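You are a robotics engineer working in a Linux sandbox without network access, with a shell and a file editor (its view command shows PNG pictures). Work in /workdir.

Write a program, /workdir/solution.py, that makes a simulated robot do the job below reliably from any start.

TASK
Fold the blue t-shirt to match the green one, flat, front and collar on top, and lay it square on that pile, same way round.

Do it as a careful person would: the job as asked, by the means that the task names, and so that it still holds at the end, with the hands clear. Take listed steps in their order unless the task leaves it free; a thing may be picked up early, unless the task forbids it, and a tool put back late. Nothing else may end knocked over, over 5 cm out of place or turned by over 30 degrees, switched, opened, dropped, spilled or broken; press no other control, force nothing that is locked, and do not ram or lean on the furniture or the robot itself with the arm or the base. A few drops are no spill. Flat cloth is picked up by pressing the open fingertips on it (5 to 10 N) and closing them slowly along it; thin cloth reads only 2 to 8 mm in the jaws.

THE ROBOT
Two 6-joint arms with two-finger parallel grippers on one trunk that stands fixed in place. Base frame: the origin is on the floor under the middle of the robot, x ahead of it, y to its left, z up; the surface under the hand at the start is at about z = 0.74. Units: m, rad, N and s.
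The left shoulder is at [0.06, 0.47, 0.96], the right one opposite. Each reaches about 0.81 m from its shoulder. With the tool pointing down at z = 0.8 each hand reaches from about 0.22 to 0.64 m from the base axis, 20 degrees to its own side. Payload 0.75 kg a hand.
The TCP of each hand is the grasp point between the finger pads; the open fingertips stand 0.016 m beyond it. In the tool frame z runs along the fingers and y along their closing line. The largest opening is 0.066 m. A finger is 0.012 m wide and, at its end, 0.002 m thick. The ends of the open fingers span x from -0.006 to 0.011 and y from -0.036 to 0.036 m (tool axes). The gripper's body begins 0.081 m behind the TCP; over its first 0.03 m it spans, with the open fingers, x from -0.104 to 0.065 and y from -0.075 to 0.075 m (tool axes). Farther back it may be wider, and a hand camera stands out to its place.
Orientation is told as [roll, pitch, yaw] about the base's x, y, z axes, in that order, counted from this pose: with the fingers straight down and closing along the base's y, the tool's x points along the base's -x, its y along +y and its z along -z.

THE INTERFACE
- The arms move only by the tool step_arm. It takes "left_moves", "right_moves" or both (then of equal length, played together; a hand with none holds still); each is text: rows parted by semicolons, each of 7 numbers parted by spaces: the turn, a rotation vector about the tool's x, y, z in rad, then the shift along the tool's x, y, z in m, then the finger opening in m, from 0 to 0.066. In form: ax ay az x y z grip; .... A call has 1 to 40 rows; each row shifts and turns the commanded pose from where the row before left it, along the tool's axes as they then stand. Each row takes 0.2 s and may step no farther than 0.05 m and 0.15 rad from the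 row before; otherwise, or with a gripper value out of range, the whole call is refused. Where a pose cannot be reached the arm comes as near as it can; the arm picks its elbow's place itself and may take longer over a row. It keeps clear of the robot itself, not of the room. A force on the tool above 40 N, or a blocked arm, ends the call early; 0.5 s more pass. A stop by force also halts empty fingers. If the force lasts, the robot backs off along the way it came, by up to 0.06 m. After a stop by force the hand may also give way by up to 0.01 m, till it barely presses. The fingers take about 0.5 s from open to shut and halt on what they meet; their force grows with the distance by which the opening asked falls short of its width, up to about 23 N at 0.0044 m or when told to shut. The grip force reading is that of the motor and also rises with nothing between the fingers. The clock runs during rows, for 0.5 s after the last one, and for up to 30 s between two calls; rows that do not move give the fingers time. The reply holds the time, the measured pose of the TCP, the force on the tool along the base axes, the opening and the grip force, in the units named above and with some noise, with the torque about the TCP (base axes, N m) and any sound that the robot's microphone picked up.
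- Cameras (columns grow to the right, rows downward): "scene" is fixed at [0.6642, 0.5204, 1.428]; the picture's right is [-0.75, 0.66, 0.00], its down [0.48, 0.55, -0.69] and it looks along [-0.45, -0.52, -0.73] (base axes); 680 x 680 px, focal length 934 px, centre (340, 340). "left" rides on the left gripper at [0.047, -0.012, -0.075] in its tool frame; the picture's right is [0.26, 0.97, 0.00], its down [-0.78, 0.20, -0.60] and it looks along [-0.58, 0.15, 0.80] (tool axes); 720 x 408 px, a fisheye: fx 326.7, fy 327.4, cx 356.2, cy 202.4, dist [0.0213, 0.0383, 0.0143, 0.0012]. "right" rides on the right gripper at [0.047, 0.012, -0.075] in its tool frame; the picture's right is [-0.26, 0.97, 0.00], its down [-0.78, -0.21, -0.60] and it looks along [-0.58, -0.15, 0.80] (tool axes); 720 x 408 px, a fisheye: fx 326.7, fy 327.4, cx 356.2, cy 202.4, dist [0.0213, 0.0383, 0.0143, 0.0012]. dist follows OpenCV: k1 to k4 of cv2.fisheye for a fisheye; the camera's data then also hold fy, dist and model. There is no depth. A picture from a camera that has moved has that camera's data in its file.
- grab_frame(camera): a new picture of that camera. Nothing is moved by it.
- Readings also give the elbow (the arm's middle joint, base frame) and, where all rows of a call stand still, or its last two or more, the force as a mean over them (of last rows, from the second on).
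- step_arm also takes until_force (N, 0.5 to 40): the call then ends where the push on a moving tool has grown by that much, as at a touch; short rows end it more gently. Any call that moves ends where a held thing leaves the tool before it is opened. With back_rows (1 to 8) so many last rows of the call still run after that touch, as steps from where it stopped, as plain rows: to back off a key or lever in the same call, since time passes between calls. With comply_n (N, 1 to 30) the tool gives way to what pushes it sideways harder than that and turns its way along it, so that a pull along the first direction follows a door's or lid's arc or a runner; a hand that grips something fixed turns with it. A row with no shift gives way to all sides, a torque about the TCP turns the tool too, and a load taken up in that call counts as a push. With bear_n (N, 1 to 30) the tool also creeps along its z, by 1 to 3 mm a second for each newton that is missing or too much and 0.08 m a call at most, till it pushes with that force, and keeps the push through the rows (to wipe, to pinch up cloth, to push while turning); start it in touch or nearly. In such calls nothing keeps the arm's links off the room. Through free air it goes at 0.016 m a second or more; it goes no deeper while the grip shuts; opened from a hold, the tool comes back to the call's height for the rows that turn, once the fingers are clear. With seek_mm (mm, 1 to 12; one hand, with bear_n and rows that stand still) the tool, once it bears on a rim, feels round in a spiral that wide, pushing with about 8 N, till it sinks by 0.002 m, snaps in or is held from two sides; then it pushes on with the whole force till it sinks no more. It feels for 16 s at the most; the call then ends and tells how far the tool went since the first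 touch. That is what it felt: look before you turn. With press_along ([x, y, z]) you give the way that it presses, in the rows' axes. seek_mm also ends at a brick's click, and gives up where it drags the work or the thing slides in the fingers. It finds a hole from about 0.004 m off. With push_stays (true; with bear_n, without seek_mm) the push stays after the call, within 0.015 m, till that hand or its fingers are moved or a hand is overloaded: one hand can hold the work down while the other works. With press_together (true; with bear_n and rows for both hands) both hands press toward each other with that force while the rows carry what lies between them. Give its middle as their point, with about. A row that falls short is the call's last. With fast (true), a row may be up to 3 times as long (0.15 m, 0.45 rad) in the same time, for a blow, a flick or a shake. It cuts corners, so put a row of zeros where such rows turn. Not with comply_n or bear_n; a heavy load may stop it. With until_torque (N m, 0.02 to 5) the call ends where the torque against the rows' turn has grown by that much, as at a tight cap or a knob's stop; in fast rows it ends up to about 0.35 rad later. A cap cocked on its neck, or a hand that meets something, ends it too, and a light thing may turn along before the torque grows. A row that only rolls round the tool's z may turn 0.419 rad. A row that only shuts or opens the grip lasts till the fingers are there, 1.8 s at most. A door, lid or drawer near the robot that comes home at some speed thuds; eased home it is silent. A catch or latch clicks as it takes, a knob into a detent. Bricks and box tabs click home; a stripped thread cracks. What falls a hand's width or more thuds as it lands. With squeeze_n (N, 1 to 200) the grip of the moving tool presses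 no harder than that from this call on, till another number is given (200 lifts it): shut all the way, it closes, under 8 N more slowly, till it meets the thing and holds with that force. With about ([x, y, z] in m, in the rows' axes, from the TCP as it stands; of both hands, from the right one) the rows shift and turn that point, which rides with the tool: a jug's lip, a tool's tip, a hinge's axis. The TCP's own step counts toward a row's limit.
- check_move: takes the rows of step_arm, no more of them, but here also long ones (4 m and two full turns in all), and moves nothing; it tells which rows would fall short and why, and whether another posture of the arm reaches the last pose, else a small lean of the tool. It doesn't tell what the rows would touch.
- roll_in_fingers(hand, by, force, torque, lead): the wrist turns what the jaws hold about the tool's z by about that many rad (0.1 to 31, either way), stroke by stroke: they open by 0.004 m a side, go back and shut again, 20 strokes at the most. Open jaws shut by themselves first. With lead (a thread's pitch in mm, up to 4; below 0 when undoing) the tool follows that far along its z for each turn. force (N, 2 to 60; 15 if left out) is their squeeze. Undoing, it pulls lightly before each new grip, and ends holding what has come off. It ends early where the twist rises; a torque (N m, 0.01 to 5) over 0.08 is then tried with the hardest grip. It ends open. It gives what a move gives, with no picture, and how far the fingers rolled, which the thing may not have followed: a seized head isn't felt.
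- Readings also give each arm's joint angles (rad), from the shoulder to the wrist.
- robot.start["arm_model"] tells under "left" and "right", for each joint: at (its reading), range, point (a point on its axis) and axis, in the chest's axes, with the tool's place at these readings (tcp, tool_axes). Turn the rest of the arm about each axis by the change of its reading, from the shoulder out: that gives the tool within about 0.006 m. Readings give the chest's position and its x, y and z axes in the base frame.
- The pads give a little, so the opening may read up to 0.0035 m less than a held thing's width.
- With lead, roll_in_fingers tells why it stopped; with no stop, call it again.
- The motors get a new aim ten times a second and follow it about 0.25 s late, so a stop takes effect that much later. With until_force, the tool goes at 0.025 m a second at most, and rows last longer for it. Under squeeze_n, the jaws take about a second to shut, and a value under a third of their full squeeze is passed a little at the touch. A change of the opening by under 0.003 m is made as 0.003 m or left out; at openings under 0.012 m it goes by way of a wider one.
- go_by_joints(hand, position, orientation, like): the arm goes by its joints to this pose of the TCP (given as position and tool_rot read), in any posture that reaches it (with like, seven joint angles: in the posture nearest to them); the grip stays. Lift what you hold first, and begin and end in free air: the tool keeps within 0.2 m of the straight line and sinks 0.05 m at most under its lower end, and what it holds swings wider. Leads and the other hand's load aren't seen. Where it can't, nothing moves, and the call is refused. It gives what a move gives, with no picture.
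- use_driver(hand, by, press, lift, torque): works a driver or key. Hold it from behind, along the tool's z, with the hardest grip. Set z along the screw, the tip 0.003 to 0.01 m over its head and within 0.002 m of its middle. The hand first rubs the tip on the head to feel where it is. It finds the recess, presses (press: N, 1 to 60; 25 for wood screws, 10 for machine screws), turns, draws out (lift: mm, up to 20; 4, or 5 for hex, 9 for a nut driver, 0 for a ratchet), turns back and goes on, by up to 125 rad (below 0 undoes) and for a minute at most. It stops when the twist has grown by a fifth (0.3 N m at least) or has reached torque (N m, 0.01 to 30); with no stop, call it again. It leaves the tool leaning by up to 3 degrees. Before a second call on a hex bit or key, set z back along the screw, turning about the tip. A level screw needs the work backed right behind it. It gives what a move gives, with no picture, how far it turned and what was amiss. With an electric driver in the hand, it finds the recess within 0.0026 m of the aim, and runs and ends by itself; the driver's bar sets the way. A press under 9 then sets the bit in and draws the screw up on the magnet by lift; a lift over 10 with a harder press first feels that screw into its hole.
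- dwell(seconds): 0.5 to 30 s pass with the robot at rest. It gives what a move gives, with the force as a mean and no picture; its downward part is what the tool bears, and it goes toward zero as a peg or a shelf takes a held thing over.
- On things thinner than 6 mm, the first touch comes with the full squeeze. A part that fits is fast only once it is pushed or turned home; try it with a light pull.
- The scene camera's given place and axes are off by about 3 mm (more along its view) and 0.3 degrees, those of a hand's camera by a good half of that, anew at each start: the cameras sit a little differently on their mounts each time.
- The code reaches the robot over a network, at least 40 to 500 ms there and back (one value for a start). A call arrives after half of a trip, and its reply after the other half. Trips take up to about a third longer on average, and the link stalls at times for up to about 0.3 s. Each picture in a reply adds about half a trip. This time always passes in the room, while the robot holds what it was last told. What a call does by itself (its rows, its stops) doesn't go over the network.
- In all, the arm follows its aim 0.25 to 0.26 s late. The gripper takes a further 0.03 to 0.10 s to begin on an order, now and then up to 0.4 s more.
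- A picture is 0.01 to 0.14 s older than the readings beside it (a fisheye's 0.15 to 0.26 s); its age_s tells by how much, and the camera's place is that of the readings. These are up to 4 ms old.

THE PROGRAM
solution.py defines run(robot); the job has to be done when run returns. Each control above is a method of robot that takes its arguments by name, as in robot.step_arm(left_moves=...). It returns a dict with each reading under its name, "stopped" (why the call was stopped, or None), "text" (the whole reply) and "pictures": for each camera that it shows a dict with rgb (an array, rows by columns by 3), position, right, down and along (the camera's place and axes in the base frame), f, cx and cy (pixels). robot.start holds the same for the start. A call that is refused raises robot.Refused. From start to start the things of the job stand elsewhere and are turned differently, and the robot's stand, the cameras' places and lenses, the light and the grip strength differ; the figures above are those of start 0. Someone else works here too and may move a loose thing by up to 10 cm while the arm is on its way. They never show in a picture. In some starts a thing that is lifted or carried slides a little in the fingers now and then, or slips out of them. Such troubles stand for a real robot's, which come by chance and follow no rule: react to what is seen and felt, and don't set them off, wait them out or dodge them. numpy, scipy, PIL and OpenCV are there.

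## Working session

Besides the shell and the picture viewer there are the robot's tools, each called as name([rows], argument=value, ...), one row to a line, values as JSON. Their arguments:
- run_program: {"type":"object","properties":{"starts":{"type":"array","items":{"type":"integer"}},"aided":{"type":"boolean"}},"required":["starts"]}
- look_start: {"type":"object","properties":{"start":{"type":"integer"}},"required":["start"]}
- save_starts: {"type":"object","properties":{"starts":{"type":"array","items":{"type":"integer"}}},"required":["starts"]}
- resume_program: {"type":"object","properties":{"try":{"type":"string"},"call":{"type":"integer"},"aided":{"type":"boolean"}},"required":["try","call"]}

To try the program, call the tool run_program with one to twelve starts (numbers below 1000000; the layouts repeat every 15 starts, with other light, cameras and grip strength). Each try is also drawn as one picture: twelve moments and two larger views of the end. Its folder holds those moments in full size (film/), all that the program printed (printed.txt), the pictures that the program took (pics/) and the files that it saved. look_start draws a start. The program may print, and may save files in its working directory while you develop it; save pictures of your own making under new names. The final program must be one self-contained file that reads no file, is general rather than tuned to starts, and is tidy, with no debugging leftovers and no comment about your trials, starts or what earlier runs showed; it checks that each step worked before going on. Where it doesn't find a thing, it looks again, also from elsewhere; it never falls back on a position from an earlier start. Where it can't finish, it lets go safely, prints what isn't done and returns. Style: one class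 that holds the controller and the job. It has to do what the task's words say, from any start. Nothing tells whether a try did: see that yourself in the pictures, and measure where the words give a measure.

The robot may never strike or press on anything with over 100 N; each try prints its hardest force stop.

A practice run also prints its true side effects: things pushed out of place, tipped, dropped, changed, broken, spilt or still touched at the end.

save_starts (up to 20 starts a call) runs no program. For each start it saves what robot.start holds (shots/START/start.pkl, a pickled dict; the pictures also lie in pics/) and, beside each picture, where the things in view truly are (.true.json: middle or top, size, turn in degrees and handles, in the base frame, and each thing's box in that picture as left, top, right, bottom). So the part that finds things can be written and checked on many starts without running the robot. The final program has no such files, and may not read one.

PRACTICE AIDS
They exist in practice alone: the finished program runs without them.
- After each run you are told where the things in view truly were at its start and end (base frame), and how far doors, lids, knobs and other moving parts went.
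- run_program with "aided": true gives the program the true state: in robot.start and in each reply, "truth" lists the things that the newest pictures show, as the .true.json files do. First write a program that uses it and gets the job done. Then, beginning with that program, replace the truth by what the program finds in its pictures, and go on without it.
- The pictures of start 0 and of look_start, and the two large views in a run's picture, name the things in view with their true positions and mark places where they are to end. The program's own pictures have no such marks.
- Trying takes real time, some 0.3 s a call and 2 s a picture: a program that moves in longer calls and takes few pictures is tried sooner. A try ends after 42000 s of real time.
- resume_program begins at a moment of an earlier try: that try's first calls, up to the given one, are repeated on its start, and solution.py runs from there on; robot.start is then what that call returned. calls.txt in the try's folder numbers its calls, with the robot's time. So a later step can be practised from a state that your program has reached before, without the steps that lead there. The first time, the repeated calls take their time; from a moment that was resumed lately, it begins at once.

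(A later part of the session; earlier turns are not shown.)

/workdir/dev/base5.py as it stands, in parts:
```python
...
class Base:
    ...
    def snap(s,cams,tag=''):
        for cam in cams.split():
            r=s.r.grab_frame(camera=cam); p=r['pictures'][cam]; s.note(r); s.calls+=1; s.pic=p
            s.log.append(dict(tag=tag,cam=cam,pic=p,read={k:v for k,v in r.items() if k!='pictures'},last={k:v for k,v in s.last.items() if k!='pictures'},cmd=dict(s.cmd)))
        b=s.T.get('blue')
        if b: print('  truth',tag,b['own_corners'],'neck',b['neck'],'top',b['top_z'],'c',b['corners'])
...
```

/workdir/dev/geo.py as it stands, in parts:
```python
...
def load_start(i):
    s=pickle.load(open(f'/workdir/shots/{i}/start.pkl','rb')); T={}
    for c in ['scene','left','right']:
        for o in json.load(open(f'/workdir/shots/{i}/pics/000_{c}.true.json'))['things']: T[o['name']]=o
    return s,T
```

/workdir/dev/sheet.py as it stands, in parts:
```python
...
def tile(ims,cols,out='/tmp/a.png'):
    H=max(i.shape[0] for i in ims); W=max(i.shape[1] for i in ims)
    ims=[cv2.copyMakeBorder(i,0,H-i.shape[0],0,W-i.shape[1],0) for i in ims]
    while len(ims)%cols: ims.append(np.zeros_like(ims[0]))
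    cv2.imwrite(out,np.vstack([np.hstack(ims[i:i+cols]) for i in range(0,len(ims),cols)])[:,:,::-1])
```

View /workdir/runs/010_start7/film.png

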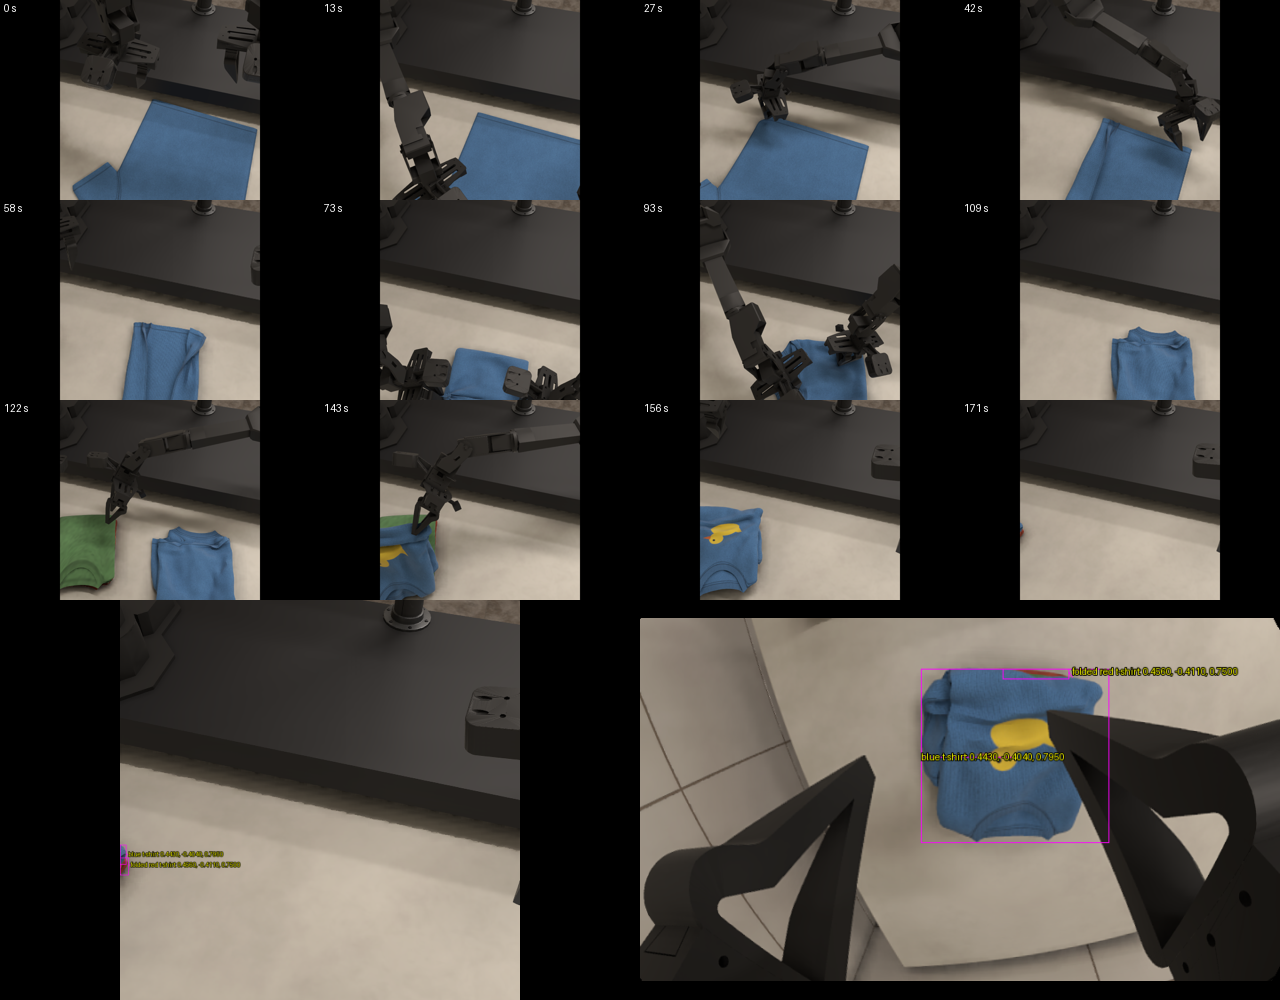

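View /workdir/runs/010_start6/film.png

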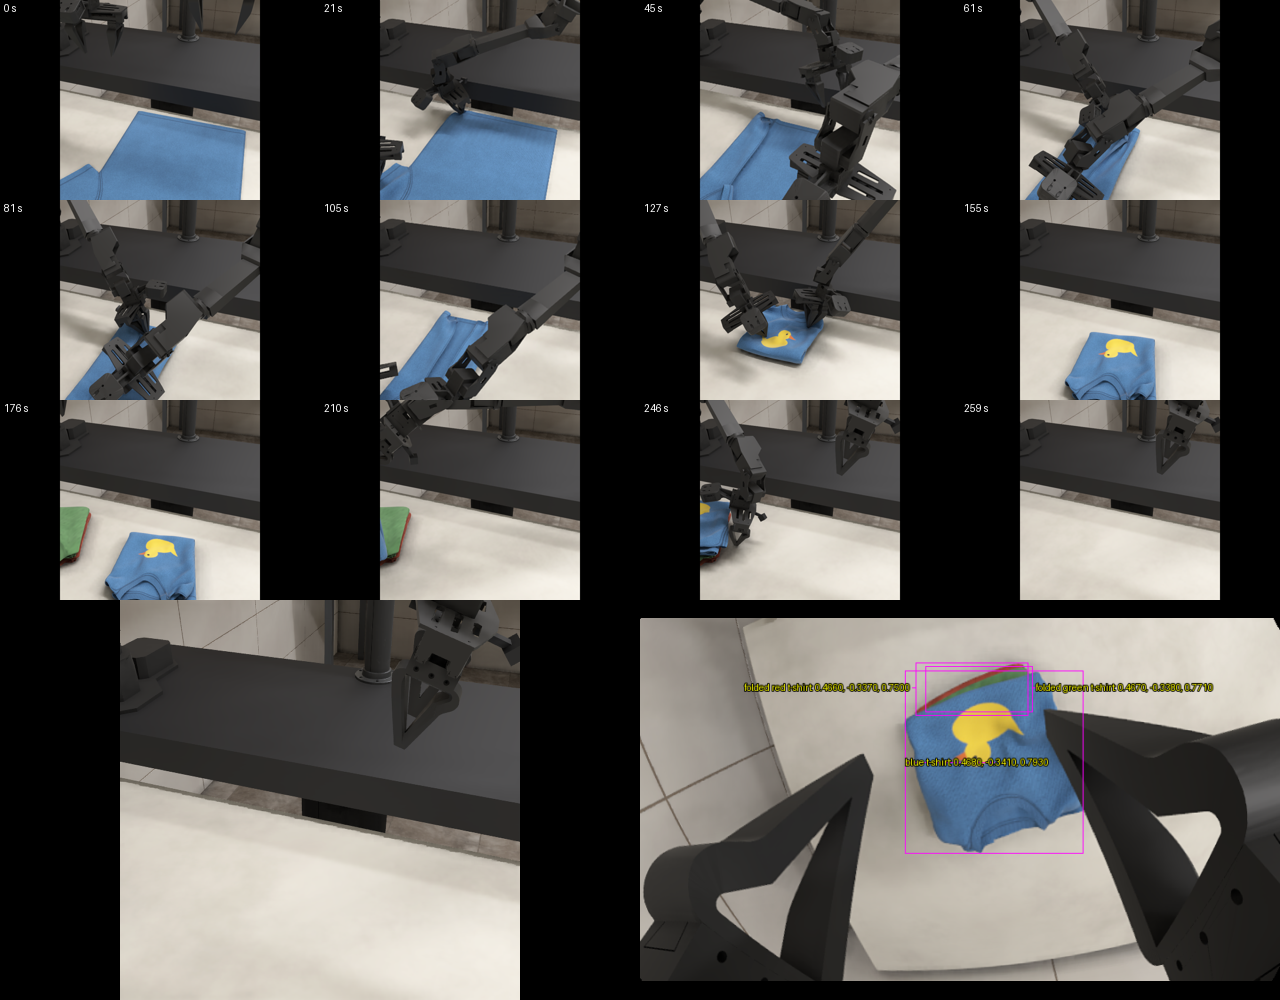

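```bash
cd /workdir/runs; for d in */; do echo -n "$d: "; ls $d | tr '\n' ' '; du -sh $d | cut -f1; done; cat 010_start7/printed.txt | head -30; cut -c1-220 010_start7/log.txt
```

```text
002_start12/: calls.txt film.png log.pkl printed.txt solution.py 9.0M
003_start0/: calls.txt film.png log.pkl printed.txt solution.py 29M
003_start12/: calls.txt film.png log.pkl printed.txt solution.py 29M
003_start6/: calls.txt film.png log.pkl printed.txt solution.py 28M
004_start0/: calls.txt film.png log.txt printed.txt solution.py 900K
004_start1/: calls.txt film.png log.txt printed.txt solution.py 940K
004_start12/: calls.txt film.png log.txt printed.txt solution.py 956K
004_start13/: calls.txt film.png log.txt printed.txt solution.py 920K
004_start2/: calls.txt film.png log.txt printed.txt solution.py 960K
004_start3/: calls.txt film.png log.txt printed.txt solution.py 940K
004_start4/: calls.txt film.png log.txt printed.txt solution.py 932K
004_start8/: calls.txt film.png log.txt printed.txt solution.py 892K
006_start0/: calls.txt film.png log.txt printed.txt solution.py 964K
006_start10/: calls.txt film.png log.txt printed.txt solution.py 912K
006_start11/: calls.txt film.png log.txt printed.txt solution.py 924K
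006_start12/: calls.txt film.png log.txt printed.txt solution.py 1000K
006_start13/: calls.txt film.png log.txt printed.txt solution.py 1004K
006_start18/: calls.txt film.png log.txt printed.txt solution.py 988K
006_start21/: calls.txt film.png log.txt printed.txt solution.py 1008K
006_start27/: calls.txt film.png log.txt printed.txt solution.py 996K
006_start3/: calls.txt film.png log.txt printed.txt solution.py 972K
006_start4/: calls.txt film.png log.txt printed.txt solution.py 972K
006_start8/: calls.txt film.png log.txt printed.txt solution.py 908K
006_start9/: calls.txt film.png log.txt printed.txt solution.py 940K
007_start0/: calls.txt film.png log.txt printed.txt solution.py 908K
007_start10/: calls.txt film.png log.txt printed.txt solution.py 984K
007_start11/: calls.txt film.png log.txt printed.txt solution.py 900K
007_start12/: calls.txt film.png log.txt printed.txt solution.py 988K
007_start13/: calls.txt film.png log.txt printed.txt solution.py 964K
007_start18/: calls.txt film.png log.txt printed.txt solution.py 964K
007_start21/: calls.txt film.png log.txt printed.txt solution.py 960K
007_start27/: calls.txt film.png log.txt printed.txt solution.py 968K
007_start3/: calls.txt film.png log.txt printed.txt solution.py 952K
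007_start4/: calls.txt film.png log.txt printed.txt solution.py 972K
007_start8/: calls.txt film.png log.txt printed.txt solution.py 876K
007_start9/: calls.txt film.png log.txt printed.txt solution.py 952K
008_start10/: calls.txt film.png log.txt printed.txt solution.py 684K
009_start10/: calls.txt film.png log.txt printed.txt solution.py 640K
010_start0/: calls.txt film.png log.txt printed.txt solution.py 972K
010_start1/: calls.txt film.png log.txt printed.txt solution.py 1.1M
010_start10/: calls.txt film.png log.txt printed.txt solution.py 876K
010_start12/: calls.txt film.png log.txt printed.txt solution.py 988K
010_start13/: calls.txt film.png log.txt printed.txt solution.py 952K
010_start14/: calls.txt film.png log.txt printed.txt solution.py 992K
010_start3/: calls.txt film.png log.pkl log.txt printed.txt solution.py 24M
010_start5/: calls.txt film.png log.txt printed.txt solution.py 980K
010_start6/: calls.txt film.png log.txt printed.txt solution.py 912K
010_start7/: calls.txt film.png log.txt printed.txt solution.py 832K
010_start8/: calls.txt film.png log.txt printed.txt solution.py 868K
010_start9/: calls.txt film.png log.txt printed.txt solution.py 980K
011_start0/: calls.txt film film.png log.pkl log.txt pics printed.txt solution.py 17M
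011_start12/: calls.txt film film.png log.pkl log.txt pics printed.txt solution.py 18M
011_start3/: calls.txt film film.png log.pkl log.txt pics printed.txt solution.py 16M
011_start5/: calls.txt film film.png log.pkl log.txt pics printed.txt solution.py 19M
011_start6/: calls.txt film film.png log.pkl log.txt pics printed.txt solution.py 17M
011_start8/: calls.txt film film.png log.pkl log.txt pics printed.txt solution.py 19M
start    c=0 t=0.0 w=0 l tip=[0.318, 0.156, 1.045] rot=[0, 0, 1] err=[0, 0, 0] rerr=[0, 0, 0] F=[0.6, -1.3, 0.5] o=0.0659 
start    c=0 t=0.0 w=0 r tip=[0.34, -0.098, 0.985] rot=[0, -1, 0] err=[0, 0, 0] rerr=[0, 0, 0] F=[-0.3, 0.5, 0.4] o=0.0659 
{'A': 0.099, 'du': 0.004, 'ln': 35, 'hD': 0.042, 'cb': 0.025, 'h': 0.08, 'u1': 0.018, 'cu': -0.008, 'he': 0.055, 'hp': 0, 'pz': -0.002, 'T': 'F', 'D': 0.045, 'vi': 0.028, 'Tz': 0.002, 'p0': 40, 'pe': 20, 'u0': 0.125, 'ta
  truth first [[0.186, -0.086, 0.742], [0.213, 0.246, 0.742], [0.565, 0.303, 0.743], [0.524, -0.2, 0.743]] neck [0.632, 0.045, 0.742] top 0.748 c [[0.565, 0.303, 0.743], [0.213, 0.246, 0.742], [0.186, -0.086, 0.742], [0.
second   c=5 t=5.6 w=31 l tip=[0.437, 0.216, 1.092] rot=[-90, 0, -15] err=[-3, 6, 2] rerr=[0, 0, 0] F=[-5.2, 4.1, -2.8] o=0.0659 
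second   c=5 t=5.6 w=31 r tip=[0.361, -0.251, 1.001] rot=[39, 7, 7] err=[1, -1, 1] rerr=[-1, -1, 0] F=[3.2, 1.3, 1.5] o=0.0659 
  truth second [[0.186, -0.086, 0.742], [0.213, 0.246, 0.742], [0.565, 0.303, 0.743], [0.524, -0.2, 0.743]] neck [0.632, 0.045, 0.742] top 0.748 c [[0.565, 0.303, 0.743], [0.213, 0.246, 0.742], [0.186, -0.086, 0.742], [0
bring [0.04 0.04]
pre0     c=9 t=9.8 w=92 l tip=[0.545, 0.175, 0.742] rot=[-50, 0, -1] err=[2, -3, 12] rerr=[0, 0, -1] F=[-4.7, 1.6, 8.8] o=0.0 
pre0     c=9 t=9.8 w=92 r tip=[0.525, -0.075, 0.744] rot=[55, 5, 5] err=[2, 2, 14] rerr=[0, 0, 1] F=[-7.7, -7.0, 8.7] o=0.0 
  truth pre0 [[0.187, -0.086, 0.742], [0.213, 0.246, 0.742], [0.565, 0.303, 0.743], [0.525, -0.198, 0.742]] neck [0.632, 0.045, 0.742] top 0.748 c [[0.565, 0.303, 0.743], [0.213, 0.246, 0.742], [0.187, -0.086, 0.742], [0
pre1     c=11 t=11.6 w=260 l tip=[0.584, 0.216, 0.742] rot=[-50, 0, -1] err=[0, -7, 8] rerr=[0, 0, -1] F=[-9.7, 2.5, 6.2] o=0.0 
pre1     c=11 t=11.6 w=260 r tip=[0.567, -0.039, 0.747] rot=[55, 16, 14] err=[5, 3, 13] rerr=[0, 1, 1] F=[-0.2, 0.5, 4.6] o=0.0 
  truth pre2 [[0.231, -0.056, 0.742], [0.249, 0.276, 0.742], [0.598, 0.342, 0.742], [0.569, -0.161, 0.742]] neck [0.669, 0.086, 0.742] top 0.747 c [[0.598, 0.342, 0.742], [0.249, 0.276, 0.742], [0.231, -0.056, 0.742], [0
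prelook  c=16 t=15.9 w=360 l tip=[0.444, 0.432, 1.079] rot=[-89, -1, -16] err=[4, 2, -11] rerr=[1, -1, -1] F=[2.0, -1.3, -3.0] o=0.0659 
prelook  c=16 t=15.9 w=360 r tip=[0.364, -0.245, 0.994] rot=[40, 7, 7] err=[4, 5, -6] rerr=[0, 0, 0] F=[4.2, 3.5, 0.3] o=0.0655 
  truth prelook [[0.231, -0.056, 0.742], [0.249, 0.276, 0.742], [0.598, 0.342, 0.742], [0.569, -0.161, 0.742]] neck [0.669, 0.086, 0.742] top 0.747 c [[0.598, 0.342, 0.742], [0.249, 0.276, 0.742], [0.231, -0.056, 0.742],
R grasps {'right': ([0.553, -0.156], [12.0, 0.0, 0.0]), 'left': ([0.235, -0.046], [-43.0, -6.0, 5.0])}
  truth Rhover [[0.231, -0.056, 0.742], [0.249, 0.276, 0.742], [0.598, 0.342, 0.742], [0.569, -0.161, 0.742]] neck [0.669, 0.086, 0.742] top 0.747 c [[0.598, 0.342, 0.742], [0.249, 0.276, 0.742], [0.231, -0.056, 0.742], 
R offset right [5. 6.]
R offset left [  1. -13.]
Rpress   c=24 t=23.6 w=453 r tip=[0.557, -0.15, 0.743] rot=[12, 1, 1] err=[2, 2, 14] rerr=[0, 0, 1] F=[-8.6, -6.8, 8.5] o=0.0396 
Rpress   c=24 t=23.6 w=453 l tip=[0.239, -0.055, 0.743] rot=[-44, -6, 6] err=[4, 0, 14] rerr=[-1, 0, 0] F=[-6.1, 19.2, 15.6] o=0.0485 
Rshut    c=25 t=24.8 w=584 r tip=[0.557, -0.147, 0.742] rot=[12, 1, 1] err=[2, 6, 13] rerr=[0, 1, 1] F=[-1.41, -0.46, 8.81] o=0.0022 
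Rshut    c=25 t=24.8 w=584 l tip=[0.237, -0.061, 0.742] rot=[-44, -5, 5] err=[2, -5, 13] rerr=[0, 0, -1] F=[-4.18, 10.43, 11.44] o=0.0022 
Rdrag    c=26 t=27.3 w=790 l tip=[0.29, -0.143, 0.766] rot=[-46, 7, -17] err=[1, 5, -13] rerr=[0, 0, 1] F=[2.5, -6.6, -0.1] o=0.0019 
Rdrag    c=26 t=27.3 w=790 r tip=[0.579, -0.241, 0.807] rot=[9, -2, 0] err=[-4, 2, -20] rerr=[0, -2, 0] F=[10.4, 6.0, -1.4] o=0.0022 
  truth Rdrag [[0.291, -0.135, 0.762], [0.291, 0.171, 0.742], [0.644, 0.225, 0.742], [0.594, -0.241, 0.809]] neck [0.704, -0.036, 0.742] top 0.815 c [[0.644, 0.225, 0.742], [0.291, 0.171, 0.742], [0.276, -0.132, 0.759], 
Rdown    c=30 t=31.2 w=1084 l tip=[0.297, -0.076, 0.754] rot=[-7, -4, -33] err=[1, 3, -14] rerr=[0, 0, 1] F=[2.9, -5.7, -0.5] o=0.0019 
Rdown    c=30 t=31.2 w=1084 r tip=[0.61, -0.01, 0.769] rot=[-6, 29, 24] err=[-1, 0, 1] rerr=[0, -1, 0] F=[-7.0, -7.0, 1.1] o=0.0022 
  truth Rdown [[0.283, -0.072, 0.746], [0.291, 0.173, 0.742], [0.644, 0.225, 0.742], [0.623, -0.013, 0.774]] neck [0.704, -0.035, 0.742] top 0.78 c [[0.644, 0.225, 0.742], [0.291, 0.173, 0.742], [0.267, -0.094, 0.751], [
Rlook    c=35 t=37.0 w=1319 l tip=[0.439, 0.21, 1.09] rot=[-90, 0, -16] err=[-1, 0, 0] rerr=[0, 0, -1] F=[-4.6, 1.4, -2.9] o=0.0659 
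Rlook    c=35 t=37.0 w=1319 r tip=[0.364, -0.246, 0.997] rot=[40, 7, 7] err=[4, 4, -3] rerr=[0, 0, 0] F=[4.0, 3.5, 0.4] o=0.0659 
  truth Rlook [[0.275, -0.063, 0.763], [0.299, 0.18, 0.742], [0.644, 0.225, 0.742], [0.609, 0.019, 0.759]] neck [0.703, -0.036, 0.742] top 0.764 c [[0.644, 0.225, 0.742], [0.299, 0.18, 0.742], [0.269, -0.091, 0.742], [0.
L grasps {'left': ([0.633, 0.223], [-22.0, 11.0, -5.0]), 'right': ([0.308, 0.18], [43.0, 25.0, 23.0])}
  truth Lhover [[0.275, -0.063, 0.763], [0.299, 0.18, 0.742], [0.644, 0.225, 0.742], [0.609, 0.019, 0.759]] neck [0.703, -0.036, 0.742] top 0.764 c [[0.644, 0.225, 0.742], [0.299, 0.18, 0.742], [0.269, -0.091, 0.742], [0
L offset left [-3. -9.]
L offset right [9. 1.]
Lpress   c=43 t=44.1 w=1388 l tip=[0.631, 0.212, 0.747] rot=[-22, 12, -6] err=[6, -3, 18] rerr=[0, 1, -1] F=[-2.6, 1.5, 10.9] o=0.0396 
Lpress   c=43 t=44.1 w=1388 r tip=[0.319, 0.185, 0.75] rot=[44, 27, 27] err=[4, 8, 21] rerr=[1, 1, 1] F=[0.5, 3.3, 10.5] o=0.0492 
Lshut    c=44 t=45.5 w=1486 l tip=[0.63, 0.209, 0.746] rot=[-22, 12, -5] err=[4, -6, 17] rerr=[0, 1, -1] F=[-5.94, 1.6, 10.43] o=0.0019 
Lshut    c=44 t=45.5 w=1486 r tip=[0.325, 0.184, 0.75] rot=[43, 27, 27] err=[10, 7, 21] rerr=[0, 1, 2] F=[1.08, 0.78, 11.18] o=0.0026 
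Ldrag    c=45 t=47.6 w=1635 l tip=[0.601, 0.256, 0.793] rot=[-15, 0, -1] err=[0, -3, 1] rerr=[0, 0, -1] F=[-9.2, 3.3, 0.8] o=0.0019 
Ldrag    c=45 t=47.6 w=1635 r tip=[0.312, 0.177, 0.76] rot=[50, 11, 28] err=[1, -2, -8] rerr=[0, 0, -1] F=[-2.3, -7.4, -0.2] o=0.0026 
  truth Ldrag [[0.286, -0.059, 0.763], [0.304, 0.164, 0.753], [0.603, 0.264, 0.784], [0.604, 0.076, 0.758]] neck [0.705, 0.036, 0.742] top 0.8 c [[0.7, -0.056, 0.744], [0.62, 0.255, 0.776], [0.283, 0.147, 0.758], [0.286,
Ldown    c=49 t=51.8 w=1884 l tip=[0.606, 0.014, 0.768] rot=[0, 27, -23] err=[1, 3, 0] rerr=[0, -1, 1] F=[-8.7, 6.2, 2.1] o=0.0019 
Ldown    c=49 t=51.8 w=1884 r tip=[0.309, 0.101, 0.752] rot=[1, -1, 33] err=[-2, -2, -16] rerr=[0, -1, -2] F=[5.0, 7.2, -3.3] o=0.0022 
  truth Ldown [[0.285, -0.074, 0.763], [0.295, 0.097, 0.751], [0.607, 0.018, 0.761], [0.597, 0.073, 0.755]] neck [0.699, 0.042, 0.742] top 0.784 c [[0.699, -0.05, 0.745], [0.696, 0.114, 0.747], [0.267, 0.099, 0.742], [0.
Llook    c=54 t=57.9 w=2114 l tip=[0.445, 0.209, 1.074] rot=[-89, -2, -15] err=[5, -1, -16] rerr=[1, -2, 0] F=[-0.2, 0.1, -2.4] o=0.0659 
Llook    c=54 t=57.9 w=2114 r tip=[0.362, -0.247, 0.997] rot=[40, 7, 7] err=[2, 3, -3] rerr=[0, 0, 0] F=[4.2, 2.2, 1.5] o=0.0659 
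  truth Llook [[0.29, -0.085, 0.763], [0.28, 0.098, 0.75], [0.601, 0.003, 0.767], [0.595, 0.075, 0.754]] neck [0.698, 0.045, 0.742] top 0.783 c [[0.699, -0.047, 0.744], [0.688, 0.123, 0.751], [0.27, 0.095, 0.742], [0.293
  ends [ 0.2815 -0.009 ] 7.4 W 0.209 0.17 L 0.42
  truth Hhover [[0.29, -0.085, 0.763], [0.28, 0.098, 0.75], [0.601, 0.003, 0.767], [0.595, 0.075, 0.754]] neck [0.698, 0.045, 0.742] top 0.783 c [[0.699, -0.047, 0.744], [0.688, 0.123, 0.751], [0.27, 0.095, 0.742], [0.29
H offset left [9. 4.]
H offset right [3. 4.]
Hpress   c=62 t=64.5 w=2186 l tip=[0.298, 0.078, 0.748] rot=[-83, 7, -37] err=[6, -4, 11] rerr=[0, 1, -1] F=[-1.2, 2.2, 9.9] o=0.0459 
Hpress   c=62 t=64.5 w=2186 r tip=[0.304, -0.084, 0.749] rot=[98, -4, 34] err=[2, 5, 12] rerr=[1, 0, 1] F=[-3.4, -3.8, 11.3] o=0.0459 
  truth Hpress [[0.292, -0.089, 0.76], [0.282, 0.098, 0.75], [0.6, 0.003, 0.767], [0.595, 0.075, 0.754]] neck [0.698, 0.045, 0.742] top 0.783 c [[0.699, -0.047, 0.744], [0.688, 0.123, 0.751], [0.272, 0.096, 0.743], [0.29
Hshut    c=65 t=66.2 w=2267 l tip=[0.299, 0.075, 0.75] rot=[-83, 7, -37] err=[8, -6, 13] rerr=[0, 1, -1] F=[-0.38, 1.8, 11.2] o=0.0044 
Hshut    c=65 t=66.2 w=2267 r tip=[0.306, -0.082, 0.749] rot=[97, -4, 34] err=[4, 6, 12] rerr=[0, 1, 1] F=[-1.8, -2.28, 9.7] o=0.0037 
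  truth Hshut [[0.294, -0.082, 0.764], [0.28, 0.096, 0.762], [0.581, -0.002, 0.767], [0.579, 0.072, 0.753]] neck [0.681, 0.041, 0.742] top 0.783 c [[0.681, -0.051, 0.744], [0.672, 0.119, 0.75], [0.275, 0.103, 0.756], [0.
Hpull    c=68 t=69.0 w=2358 l tip=[0.248, 0.08, 0.906] rot=[-82, 4, -32] err=[1, 1, -9] rerr=[0, 0, 1] F=[-0.1, -3.9, -3.6] o=0.0044 
Hpull    c=68 t=69.0 w=2358 r tip=[0.259, -0.096, 0.908] rot=[97, -4, 33] err=[1, 2, -7] rerr=[-1, 0, 0] F=[1.4, 5.4, -2.3] o=0.0037 
  truth Hpull [[0.249, -0.096, 0.922], [0.239, 0.113, 0.916], [0.471, -0.007, 0.767], [0.468, 0.067, 0.753]] neck [0.571, 0.037, 0.742] top 0.927 c [[0.572, -0.055, 0.745], [0.561, 0.115, 0.751], [0.234, 0.121, 0.911], [
hem end 0.2218476673294143
Hdown    c=72 t=72.7 w=2470 l tip=[0.51, 0.113, 0.783] rot=[-83, 4, -33] err=[-2, 0, 4] rerr=[0, 0, 0] F=[-5.0, 1.8, 0.7] o=0.0044 
Hdown    c=72 t=72.7 w=2470 r tip=[0.52, -0.058, 0.784] rot=[97, -4, 33] err=[-3, 5, 4] rerr=[0, 0, 0] F=[-8.7, -2.1, 0.7] o=0.0037 
  truth Hdown [[0.512, -0.056, 0.798], [0.496, 0.139, 0.791], [0.488, -0.003, 0.759], [0.482, 0.069, 0.751]] neck [0.581, 0.033, 0.742] top 0.8 c [[0.577, -0.059, 0.743], [0.575, 0.113, 0.749], [0.365, 0.121, 0.765], [0.
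Hlook    c=77 t=77.8 w=2570 l tip=[0.444, 0.21, 1.073] rot=[-90, -1, -15] err=[4, 0, -17] rerr=[0, -1, 0] F=[0.4, 1.1, -2.9] o=0.0659 
Hlook    c=77 t=77.8 w=2570 r tip=[0.362, -0.246, 0.997] rot=[40, 7, 7] err=[2, 4, -3] rerr=[0, 0, 0] F=[4.3, 3.7, 0.3] o=0.0659 
  truth Hlook [[0.563, -0.035, 0.76], [0.545, 0.146, 0.744], [0.485, -0.002, 0.763], [0.482, 0.069, 0.752]] neck [0.581, 0.033, 0.742] top 0.778 c [[0.577, -0.059, 0.743], [0.544, 0.156, 0.749], [0.363, 0.122, 0.763], [0
work (array([ 0.39966978, -0.21581469]), np.float64(0.2181661564992912)) packet 0.37 0.08757156027658819
  ends [0.3675 0.028 ] 1.3 W 0.188 0.218 L 0.214
W00      c=81 t=83.5 w=2603 l tip=[0.442, 0.076, 0.751] rot=[41, 14, -17] err=[4, -4, 13] rerr=[0, 1, 0] F=[-3.2, 3.9, 10.3] o=0.0 
W00      c=81 t=83.5 w=2603 r tip=[0.523, -0.016, 0.752] rot=[40, -1, 28] err=[2, 2, 14] rerr=[0, 0, 1] F=[-7.7, -6.5, 9.7] o=0.0 
  truth W00 [[0.564, -0.027, 0.76], [0.545, 0.146, 0.744], [0.488, -0.001, 0.759], [0.482, 0.069, 0.752]] neck [0.582, 0.036, 0.742] top 0.776 c [[0.579, -0.055, 0.744], [0.543, 0.156, 0.75], [0.364, 0.119, 0.766], [0.37
W01      c=83 t=86.7 w=2724 l tip=[0.463, 0.092, 0.752] rot=[-50, -16, -14] err=[4, -2, 10] rerr=[1, 0, -1] F=[-7.5, 4.7, 7.9] o=0.0 
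W01      c=83 t=86.7 w=2724 r tip=[0.368, 0.015, 0.75] rot=[-51, 17, 14] err=[8, 3, 8] rerr=[0, 1, 1] F=[0.4, -2.5, 4.9] o=0.0 
  truth W02 [[0.36, -0.037, 0.758], [0.54, 0.005, 0.744], [0.383, 0.046, 0.761], [0.455, 0.057, 0.752]] neck [0.431, -0.045, 0.742] top 0.776 c [[0.548, 0.007, 0.751], [0.492, 0.185, 0.763], [0.307, 0.15, 0.761], [0.339,
  ends [0.3995 0.1675] -81.6 W 0.188 0.217 L 0.215
W10      c=88 t=92.4 w=2802 l tip=[0.376, 0.1, 0.75] rot=[45, 15, -15] err=[5, -2, 12] rerr=[0, 1, -1] F=[-3.3, 4.6, 11.7] o=0.0 
W10      c=88 t=92.4 w=2802 r tip=[0.461, 0.015, 0.749] rot=[44, -8, 24] err=[0, 4, 11] rerr=[0, 0, 1] F=[-7.1, -7.6, 7.9] o=0.0 
  truth W10 [[0.36, -0.038, 0.756], [0.539, 0.006, 0.744], [0.384, 0.046, 0.759], [0.456, 0.058, 0.752]] neck [0.432, -0.043, 0.742] top 0.777 c [[0.548, 0.008, 0.751], [0.491, 0.185, 0.763], [0.31, 0.148, 0.763], [0.34,
W11      c=90 t=96.5 w=2974 l tip=[0.425, 0.123, 0.751] rot=[-53, -17, -13] err=[3, -2, 9] rerr=[1, 0, -1] F=[-5.9, 4.6, 7.4] o=0.0 
W11      c=90 t=96.5 w=2974 r tip=[0.323, 0.051, 0.749] rot=[-54, 18, 13] err=[5, 1, 7] rerr=[0, 1, 1] F=[-0.9, -6.4, 3.6] o=0.0 
  truth W12 [[0.279, 0.145, 0.755], [0.325, -0.036, 0.744], [0.365, 0.122, 0.76], [0.374, 0.05, 0.752]] neck [0.272, 0.074, 0.742] top 0.776 c [[0.505, 0.015, 0.763], [0.467, 0.198, 0.761], [0.266, 0.166, 0.743], [0.328,
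  truth P0 [[0.279, 0.145, 0.755], [0.325, -0.036, 0.744], [0.365, 0.122, 0.76], [0.374, 0.05, 0.752]] neck [0.272, 0.074, 0.742] top 0.776 c [[0.505, 0.015, 0.763], [0.467, 0.198, 0.761], [0.266, 0.166, 0.743], [0.328, 
P0 {'green': ([0.467, -0.42, 0.771], -12.0), 'red': ([0.463, -0.431, 0.75], -15.0)}
  truth Wlook [[0.279, 0.145, 0.755], [0.325, -0.036, 0.744], [0.365, 0.122, 0.76], [0.374, 0.05, 0.752]] neck [0.272, 0.074, 0.742] top 0.776 c [[0.505, 0.015, 0.763], [0.467, 0.198, 0.761], [0.266, 0.166, 0.743], [0.32
in side 1 psi [18. 25.] move [-0.067  0.204] e -0.044088686711933125
  truth inh [[0.279, 0.145, 0.755], [0.325, -0.036, 0.744], [0.365, 0.122, 0.76], [0.374, 0.05, 0.752]] neck [0.272, 0.074, 0.742] top 0.776 c [[0.505, 0.015, 0.763], [0.467, 0.198, 0.761], [0.266, 0.166, 0.743], [0.328,
in0      c=102 t=108.7 w=3048 r tip=[0.489, -0.526, 0.745] rot=[78, 4, 21] err=[0, 4, -3] rerr=[0, 0, 1] F=[3.0, -1.3, 0.1] o=0.0659 
  truth in0 [[0.279, 0.145, 0.755], [0.325, -0.036, 0.744], [0.365, 0.122, 0.76], [0.374, 0.05, 0.752]] neck [0.272, 0.074, 0.742] top 0.776 c [[0.505, 0.015, 0.763], [0.467, 0.198, 0.761], [0.266, 0.166, 0.743], [0.328,
in1      c=105 t=112.2 w=3068 r tip=[0.463, -0.306, 0.745] rot=[102, -5, 20] err=[-2, 0, -3] rerr=[0, -1, 1] F=[2.3, -1.5, 0.2] o=0.0659 
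  truth in1 [[0.279, 0.145, 0.755], [0.325, -0.036, 0.744], [0.365, 0.122, 0.76], [0.374, 0.05, 0.752]] neck [0.272, 0.074, 0.742] top 0.776 c [[0.505, 0.015, 0.763], [0.467, 0.198, 0.761], [0.266, 0.166, 0.743], [0.328,
  truth P1 [[0.279, 0.145, 0.755], [0.325, -0.036, 0.744], [0.365, 0.122, 0.76], [0.374, 0.05, 0.752]] neck [0.272, 0.074, 0.742] top 0.776 c [[0.505, 0.015, 0.763], [0.467, 0.198, 0.761], [0.266, 0.166, 0.743], [0.328, 
P1 {'green': ([0.42, -0.214, 0.771], 17.0), 'red': ([0.421, -0.215, 0.75], 14.0)}
  ends [0.486  0.1065] -171.4 W 0.187 0.219 L 0.216
Tcal     c=112 t=122.3 w=3098 l tip=[0.338, -0.164, 0.832] rot=[-73, 29, -26] err=[6, -1, 5] rerr=[0, 0, 0] F=[0.6, -0.6, 1.4] o=0.0659 
Tcal     c=112 t=122.3 w=3098 r tip=[0.379, -0.303, 0.835] rot=[107, 14, 26] err=[3, 3, 8] rerr=[0, 1, 1] F=[1.2, -1.2, 1.8] o=0.0659 
  truth Tcal [[0.279, 0.145, 0.755], [0.325, -0.036, 0.744], [0.365, 0.122, 0.76], [0.374, 0.05, 0.752]] neck [0.272, 0.074, 0.742] top 0.776 c [[0.505, 0.015, 0.763], [0.467, 0.198, 0.761], [0.266, 0.166, 0.743], [0.328
  truth Thover [[0.279, 0.145, 0.755], [0.325, -0.036, 0.744], [0.365, 0.122, 0.76], [0.374, 0.05, 0.752]] neck [0.272, 0.074, 0.742] top 0.776 c [[0.505, 0.015, 0.763], [0.467, 0.198, 0.761], [0.266, 0.166, 0.743], [0.3
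T offset left [ 6. -1.]
T offset right [-1.  9.]
Tpress   c=121 t=130.3 w=3166 l tip=[0.465, 0.162, 0.758] rot=[-80, 6, -35] err=[6, -7, 20] rerr=[1, 1, -2] F=[-5.1, 4.3, 20.2] o=0.0614 
Tpress   c=121 t=130.3 w=3166 r tip=[0.488, 0.051, 0.757] rot=[98, -2, 36] err=[4, 4, 19] rerr=[-1, 1, 1] F=[-6.4, -8.0, 12.0] o=0.0611 
  truth Tpress [[0.286, 0.149, 0.756], [0.333, -0.036, 0.744], [0.368, 0.12, 0.761], [0.376, 0.05, 0.752]] neck [0.276, 0.077, 0.742] top 0.775 c [[0.501, 0.02, 0.755], [0.468, 0.19, 0.76], [0.274, 0.169, 0.746], [0.336,
Tshut    c=124 t=132.7 w=3286 l tip=[0.468, 0.161, 0.758] rot=[-81, 6, -34] err=[8, -9, 20] rerr=[0, 1, -2] F=[-4.13, 1.76, 16.98] o=0.0089 
Tshut    c=124 t=132.7 w=3286 r tip=[0.488, 0.053, 0.757] rot=[99, -2, 37] err=[4, 7, 19] rerr=[0, 1, 2] F=[-2.69, -2.85, 9.77] o=0.0078 
  truth Tshut [[0.307, 0.151, 0.756], [0.364, -0.038, 0.743], [0.388, 0.119, 0.762], [0.396, 0.049, 0.752]] neck [0.298, 0.075, 0.742] top 0.782 c [[0.486, 0.004, 0.744], [0.461, 0.195, 0.76], [0.294, 0.167, 0.746], [0.3
Tup      c=127 t=136.0 w=3448 l tip=[0.423, 0.163, 1.003] rot=[-79, 45, -24] err=[3, -2, -8] rerr=[0, -1, 1] F=[3.3, -3.7, -1.0] o=0.0078 
Tup      c=127 t=136.0 w=3448 r tip=[0.446, 0.038, 0.995] rot=[101, 32, 39] err=[1, 2, -16] rerr=[0, -1, -1] F=[3.4, 6.3, -0.5] o=0.0074 
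  truth Tup [[0.425, 0.184, 0.846], [0.455, -0.01, 0.839], [0.419, 0.141, 0.897], [0.451, 0.08, 0.894]] neck [0.44, 0.131, 0.804] top 1.02 c [[0.468, -0.006, 0.939], [0.458, 0.194, 0.841], [0.407, 0.195, 0.859], [0.413, 
Tover    c=131 t=139.8 w=3598 l tip=[0.52, -0.114, 1.008] rot=[-74, 57, -31] err=[0, 1, -3] rerr=[-1, -1, 0] F=[-3.9, 7.7, -1.1] o=0.0078 
Tover    c=131 t=139.8 w=3598 r tip=[0.555, -0.236, 0.996] rot=[106, 31, 31] err=[-3, 5, -15] rerr=[-1, -2, 0] F=[-0.8, 0.8, -2.5] o=0.0074 
  truth Tover [[0.529, -0.103, 0.854], [0.563, -0.293, 0.847], [0.517, -0.169, 0.864], [0.555, -0.191, 0.906]] neck [0.519, -0.156, 0.822] top 1.026 c [[0.575, -0.283, 0.947], [0.556, -0.093, 0.897], [0.498, -0.085, 1.01
  truth Tmid [[0.472, -0.11, 0.783], [0.501, -0.313, 0.781], [0.48, -0.188, 0.783], [0.497, -0.215, 0.832]] neck [0.534, -0.161, 0.751] top 0.95 c [[0.561, -0.253, 0.762], [0.501, -0.092, 0.77], [0.423, -0.112, 0.935], [
Tdown    c=139 t=146.2 w=4062 l tip=[0.337, -0.174, 0.81] rot=[-73, 30, -26] err=[7, -2, 6] rerr=[0, 1, 0] F=[0.3, -1.7, 1.9] o=0.0074 
Tdown    c=139 t=146.2 w=4062 r tip=[0.372, -0.294, 0.81] rot=[107, 14, 26] err=[3, 5, 6] rerr=[0, 1, 1] F=[-0.3, 0.2, 1.6] o=0.0074 
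  truth Tdown [[0.451, -0.107, 0.789], [0.48, -0.32, 0.753], [0.469, -0.193, 0.783], [0.446, -0.236, 0.801]] neck [0.53, -0.171, 0.781] top 0.836 c [[0.547, -0.278, 0.777], [0.496, -0.097, 0.787], [0.316, -0.145, 0.821],
  truth Topen [[0.448, -0.105, 0.788], [0.473, -0.319, 0.747], [0.467, -0.192, 0.783], [0.445, -0.234, 0.8]] neck [0.527, -0.167, 0.782] top 0.825 c [[0.546, -0.274, 0.778], [0.493, -0.093, 0.786], [0.292, -0.143, 0.802]
  truth Tlook [[0.448, -0.105, 0.788], [0.473, -0.319, 0.747], [0.467, -0.192, 0.783], [0.445, -0.234, 0.8]] neck [0.527, -0.167, 0.782] top 0.825 c [[0.546, -0.274, 0.778], [0.493, -0.093, 0.786], [0.292, -0.143, 0.802]
  truth P2 [[0.448, -0.105, 0.788], [0.473, -0.319, 0.747], [0.467, -0.192, 0.783], [0.445, -0.234, 0.8]] neck [0.527, -0.167, 0.782] top 0.825 c [[0.546, -0.274, 0.778], [0.493, -0.093, 0.786], [0.292, -0.143, 0.802], [
P2 {'green': ([0.418, -0.213, 0.771], 17.0), 'red': ([0.42, -0.214, 0.75], 14.0)}
out side -1 psi [ 11. -29.] move [ 0.049 -0.207] e -0.0025533655836898254
  truth outh [[0.448, -0.105, 0.788], [0.473, -0.319, 0.747], [0.467, -0.192, 0.783], [0.445, -0.234, 0.8]] neck [0.527, -0.167, 0.782] top 0.825 c [[0.546, -0.274, 0.778], [0.493, -0.093, 0.786], [0.292, -0.143, 0.802],
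out0     c=156 t=161.1 w=4362 r tip=[0.381, -0.109, 0.743] rot=[-72, 6, -19] err=[-5, 7, -5] rerr=[1, 0, 0] F=[2.2, 10.3, 1.3] o=0.0659 
  truth out0 [[0.449, -0.105, 0.79], [0.473, -0.319, 0.747], [0.467, -0.192, 0.783], [0.445, -0.234, 0.8]] neck [0.527, -0.167, 0.782] top 0.825 c [[0.546, -0.274, 0.778], [0.493, -0.093, 0.786], [0.292, -0.143, 0.802], 
out1     c=159 t=164.6 w=4581 r tip=[0.483, -0.31, 0.742] rot=[-101, -5, -19] err=[-3, 9, -6] rerr=[1, -1, 0] F=[6.4, 7.4, 1.2] o=0.0659 
  truth out1 [[0.541, -0.334, 0.791], [0.449, -0.526, 0.745], [0.511, -0.416, 0.783], [0.469, -0.441, 0.8]] neck [0.574, -0.427, 0.782] top 0.824 c [[0.584, -0.346, 0.786], [0.386, -0.282, 0.802], [0.34, -0.484, 0.794], 
  truth P3 [[0.541, -0.336, 0.789], [0.449, -0.528, 0.745], [0.511, -0.418, 0.783], [0.469, -0.442, 0.8]] neck [0.574, -0.428, 0.782] top 0.824 c [[0.584, -0.347, 0.785], [0.386, -0.283, 0.801], [0.34, -0.485, 0.794], [0
P3 {'green': ([0.458, -0.409, 0.771], -15.0), 'red': ([0.456, -0.411, 0.75], -14.0)}
home (array([ 0.467, -0.42 ]), np.float64(-0.20943951023931956)) {'blue': {'name': 'blue t-shirt', 'centre': [0.443, -0.404, 0.795], 'corners': [[0.584, -0.347, 0.785], [0.386, -0.283, 0.801], [0.34, -0.485, 0.794], [0.5
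```

```bash
cd /workdir/runs; grep -c "left the tool" */log.txt | grep -v ":0"; grep -h "left the tool" */log.txt | cut -c1-230 | head -20; echo; grep -l "SHORT" */log.txt; for d in 010_* 007_* 006_*; do echo -n "$d "; grep -o "'green': {[^}]*}" $d/log.txt | head -1 | cut -c1-150;  grep "^P0" $d/log.txt; echo; done | grep P0; cat 010_start6/printed.txt; tail -3 010_start6/calls.txt | cut -c1-200
```

```text
007_start11/log.txt:7
SHORT    t=41.0 w=1835 l tip=[0.281, -0.074, 0.777] err=[-7, 64, -5] rerr=[10.6, 3.4, 0.3] F=[1.1, -3.0, 0.7] o=0.0 g=0.0 stopped in row 5 (left hand): the held thing left the tool; the commanded pose is now the measured one
    ['stopped in row 5 (left hand): the held thing left the tool; the commanded pose is now the measured one']
SHORT    t=41.0 w=1835 r tip=[0.552, -0.188, 0.806] err=[-18, 53, -21] rerr=[-0.3, 1.7, 0.5] F=[-2.6, -0.8, -0.5] o=0.0027 g=33.1 stopped in row 5 (left hand): the held thing left the tool; the commanded pose is now the measured o
    ['stopped in row 5 (left hand): the held thing left the tool; the commanded pose is now the measured one']
Rdrag    t=41.0 w=1835 l tip=[0.281, -0.074, 0.777] err=[0, 0, 0] rerr=[0.0, 0.0, 0.0] F=[1.1, -3.0, 0.7] o=0.0 g=0.0 stopped in row 5 (left hand): the held thing left the tool; the commanded pose is now the measured one
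Rdrag    t=41.0 w=1835 r tip=[0.552, -0.188, 0.806] err=[0, 0, 0] rerr=[0.0, 0.0, 0.0] F=[-2.6, -0.8, -0.5] o=0.0027 g=33.1 stopped in row 5 (left hand): the held thing left the tool; the commanded pose is now the measured one
    ['stopped in row 5 (left hand): the held thing left the tool; the commanded pose is now the measured one']

004_start0/log.txt
004_start12/log.txt
004_start13/log.txt
004_start3/log.txt
004_start4/log.txt
004_start8/log.txt
007_start10/log.txt
007_start11/log.txt
007_start18/log.txt
007_start27/log.txt
007_start8/log.txt
007_start9/log.txt
010_start0/log.txt
010_start1/log.txt
010_start10/log.txt
010_start12/log.txt
010_start13/log.txt
010_start3/log.txt
010_start5/log.txt
010_start8/log.txt
010_start9/log.txt
P0 {'green': ([0.499, -0.256, 0.771], 7.0), 'red': ([0.501, -0.26, 0.75], 5.0)}
P0 {'green': ([0.572, -0.359, 0.771], -22.0), 'red': ([0.566, -0.362, 0.75], -24.0)}
P0 {'green': ([0.421, -0.257, 0.771], 1.0), 'red': ([0.42, -0.266, 0.75], -2.0)}
P0 {'green': ([0.514, -0.313, 0.771], -2.0), 'red': ([0.513, -0.324, 0.75], -5.0)}
P0 {'green': ([0.394, -0.259, 0.771], 6.0), 'red': ([0.396, -0.264, 0.75], 3.0)}
P0 {'green': ([0.456, -0.423, 0.771], -15.0), 'red': ([0.452, -0.431, 0.75], -18.0)}
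P0 {'green': ([0.44, -0.46, 0.771], 31.0), 'red': ([0.442, -0.471, 0.75], 28.0)}
P0 {'green': ([0.468, -0.355, 0.771], 14.0), 'red': ([0.47, -0.357, 0.75], 11.0)}
P0 {'green': ([0.467, -0.42, 0.771], -12.0), 'red': ([0.463, -0.431, 0.75], -15.0)}
P0 {'green': ([0.4, -0.335, 0.771], 2.0), 'red': ([0.4, -0.342, 0.75], 0.0)}
P0 {'green': ([0.441, -0.314, 0.771], 3.0), 'red': ([0.442, -0.321, 0.75], 0.0)}
156 257.0 s step_arm
157 257.6 s grab_frame
158 258.5 s grab_frame
```

```bash
cd /workdir/dev; python3 - <<'E'
from sheet import *
ims=[]
for i in range(30):
    s,T=load_start(i); im=cv2.resize(s['pictures']['scene']['rgb'],(240,240),interpolation=cv2.INTER_AREA); cv2.putText(im,str(i),(5,15),0,0.5,(255,0,0),1); ims.append(im)
tile(ims,6)
E
```

```text
(no output)
```

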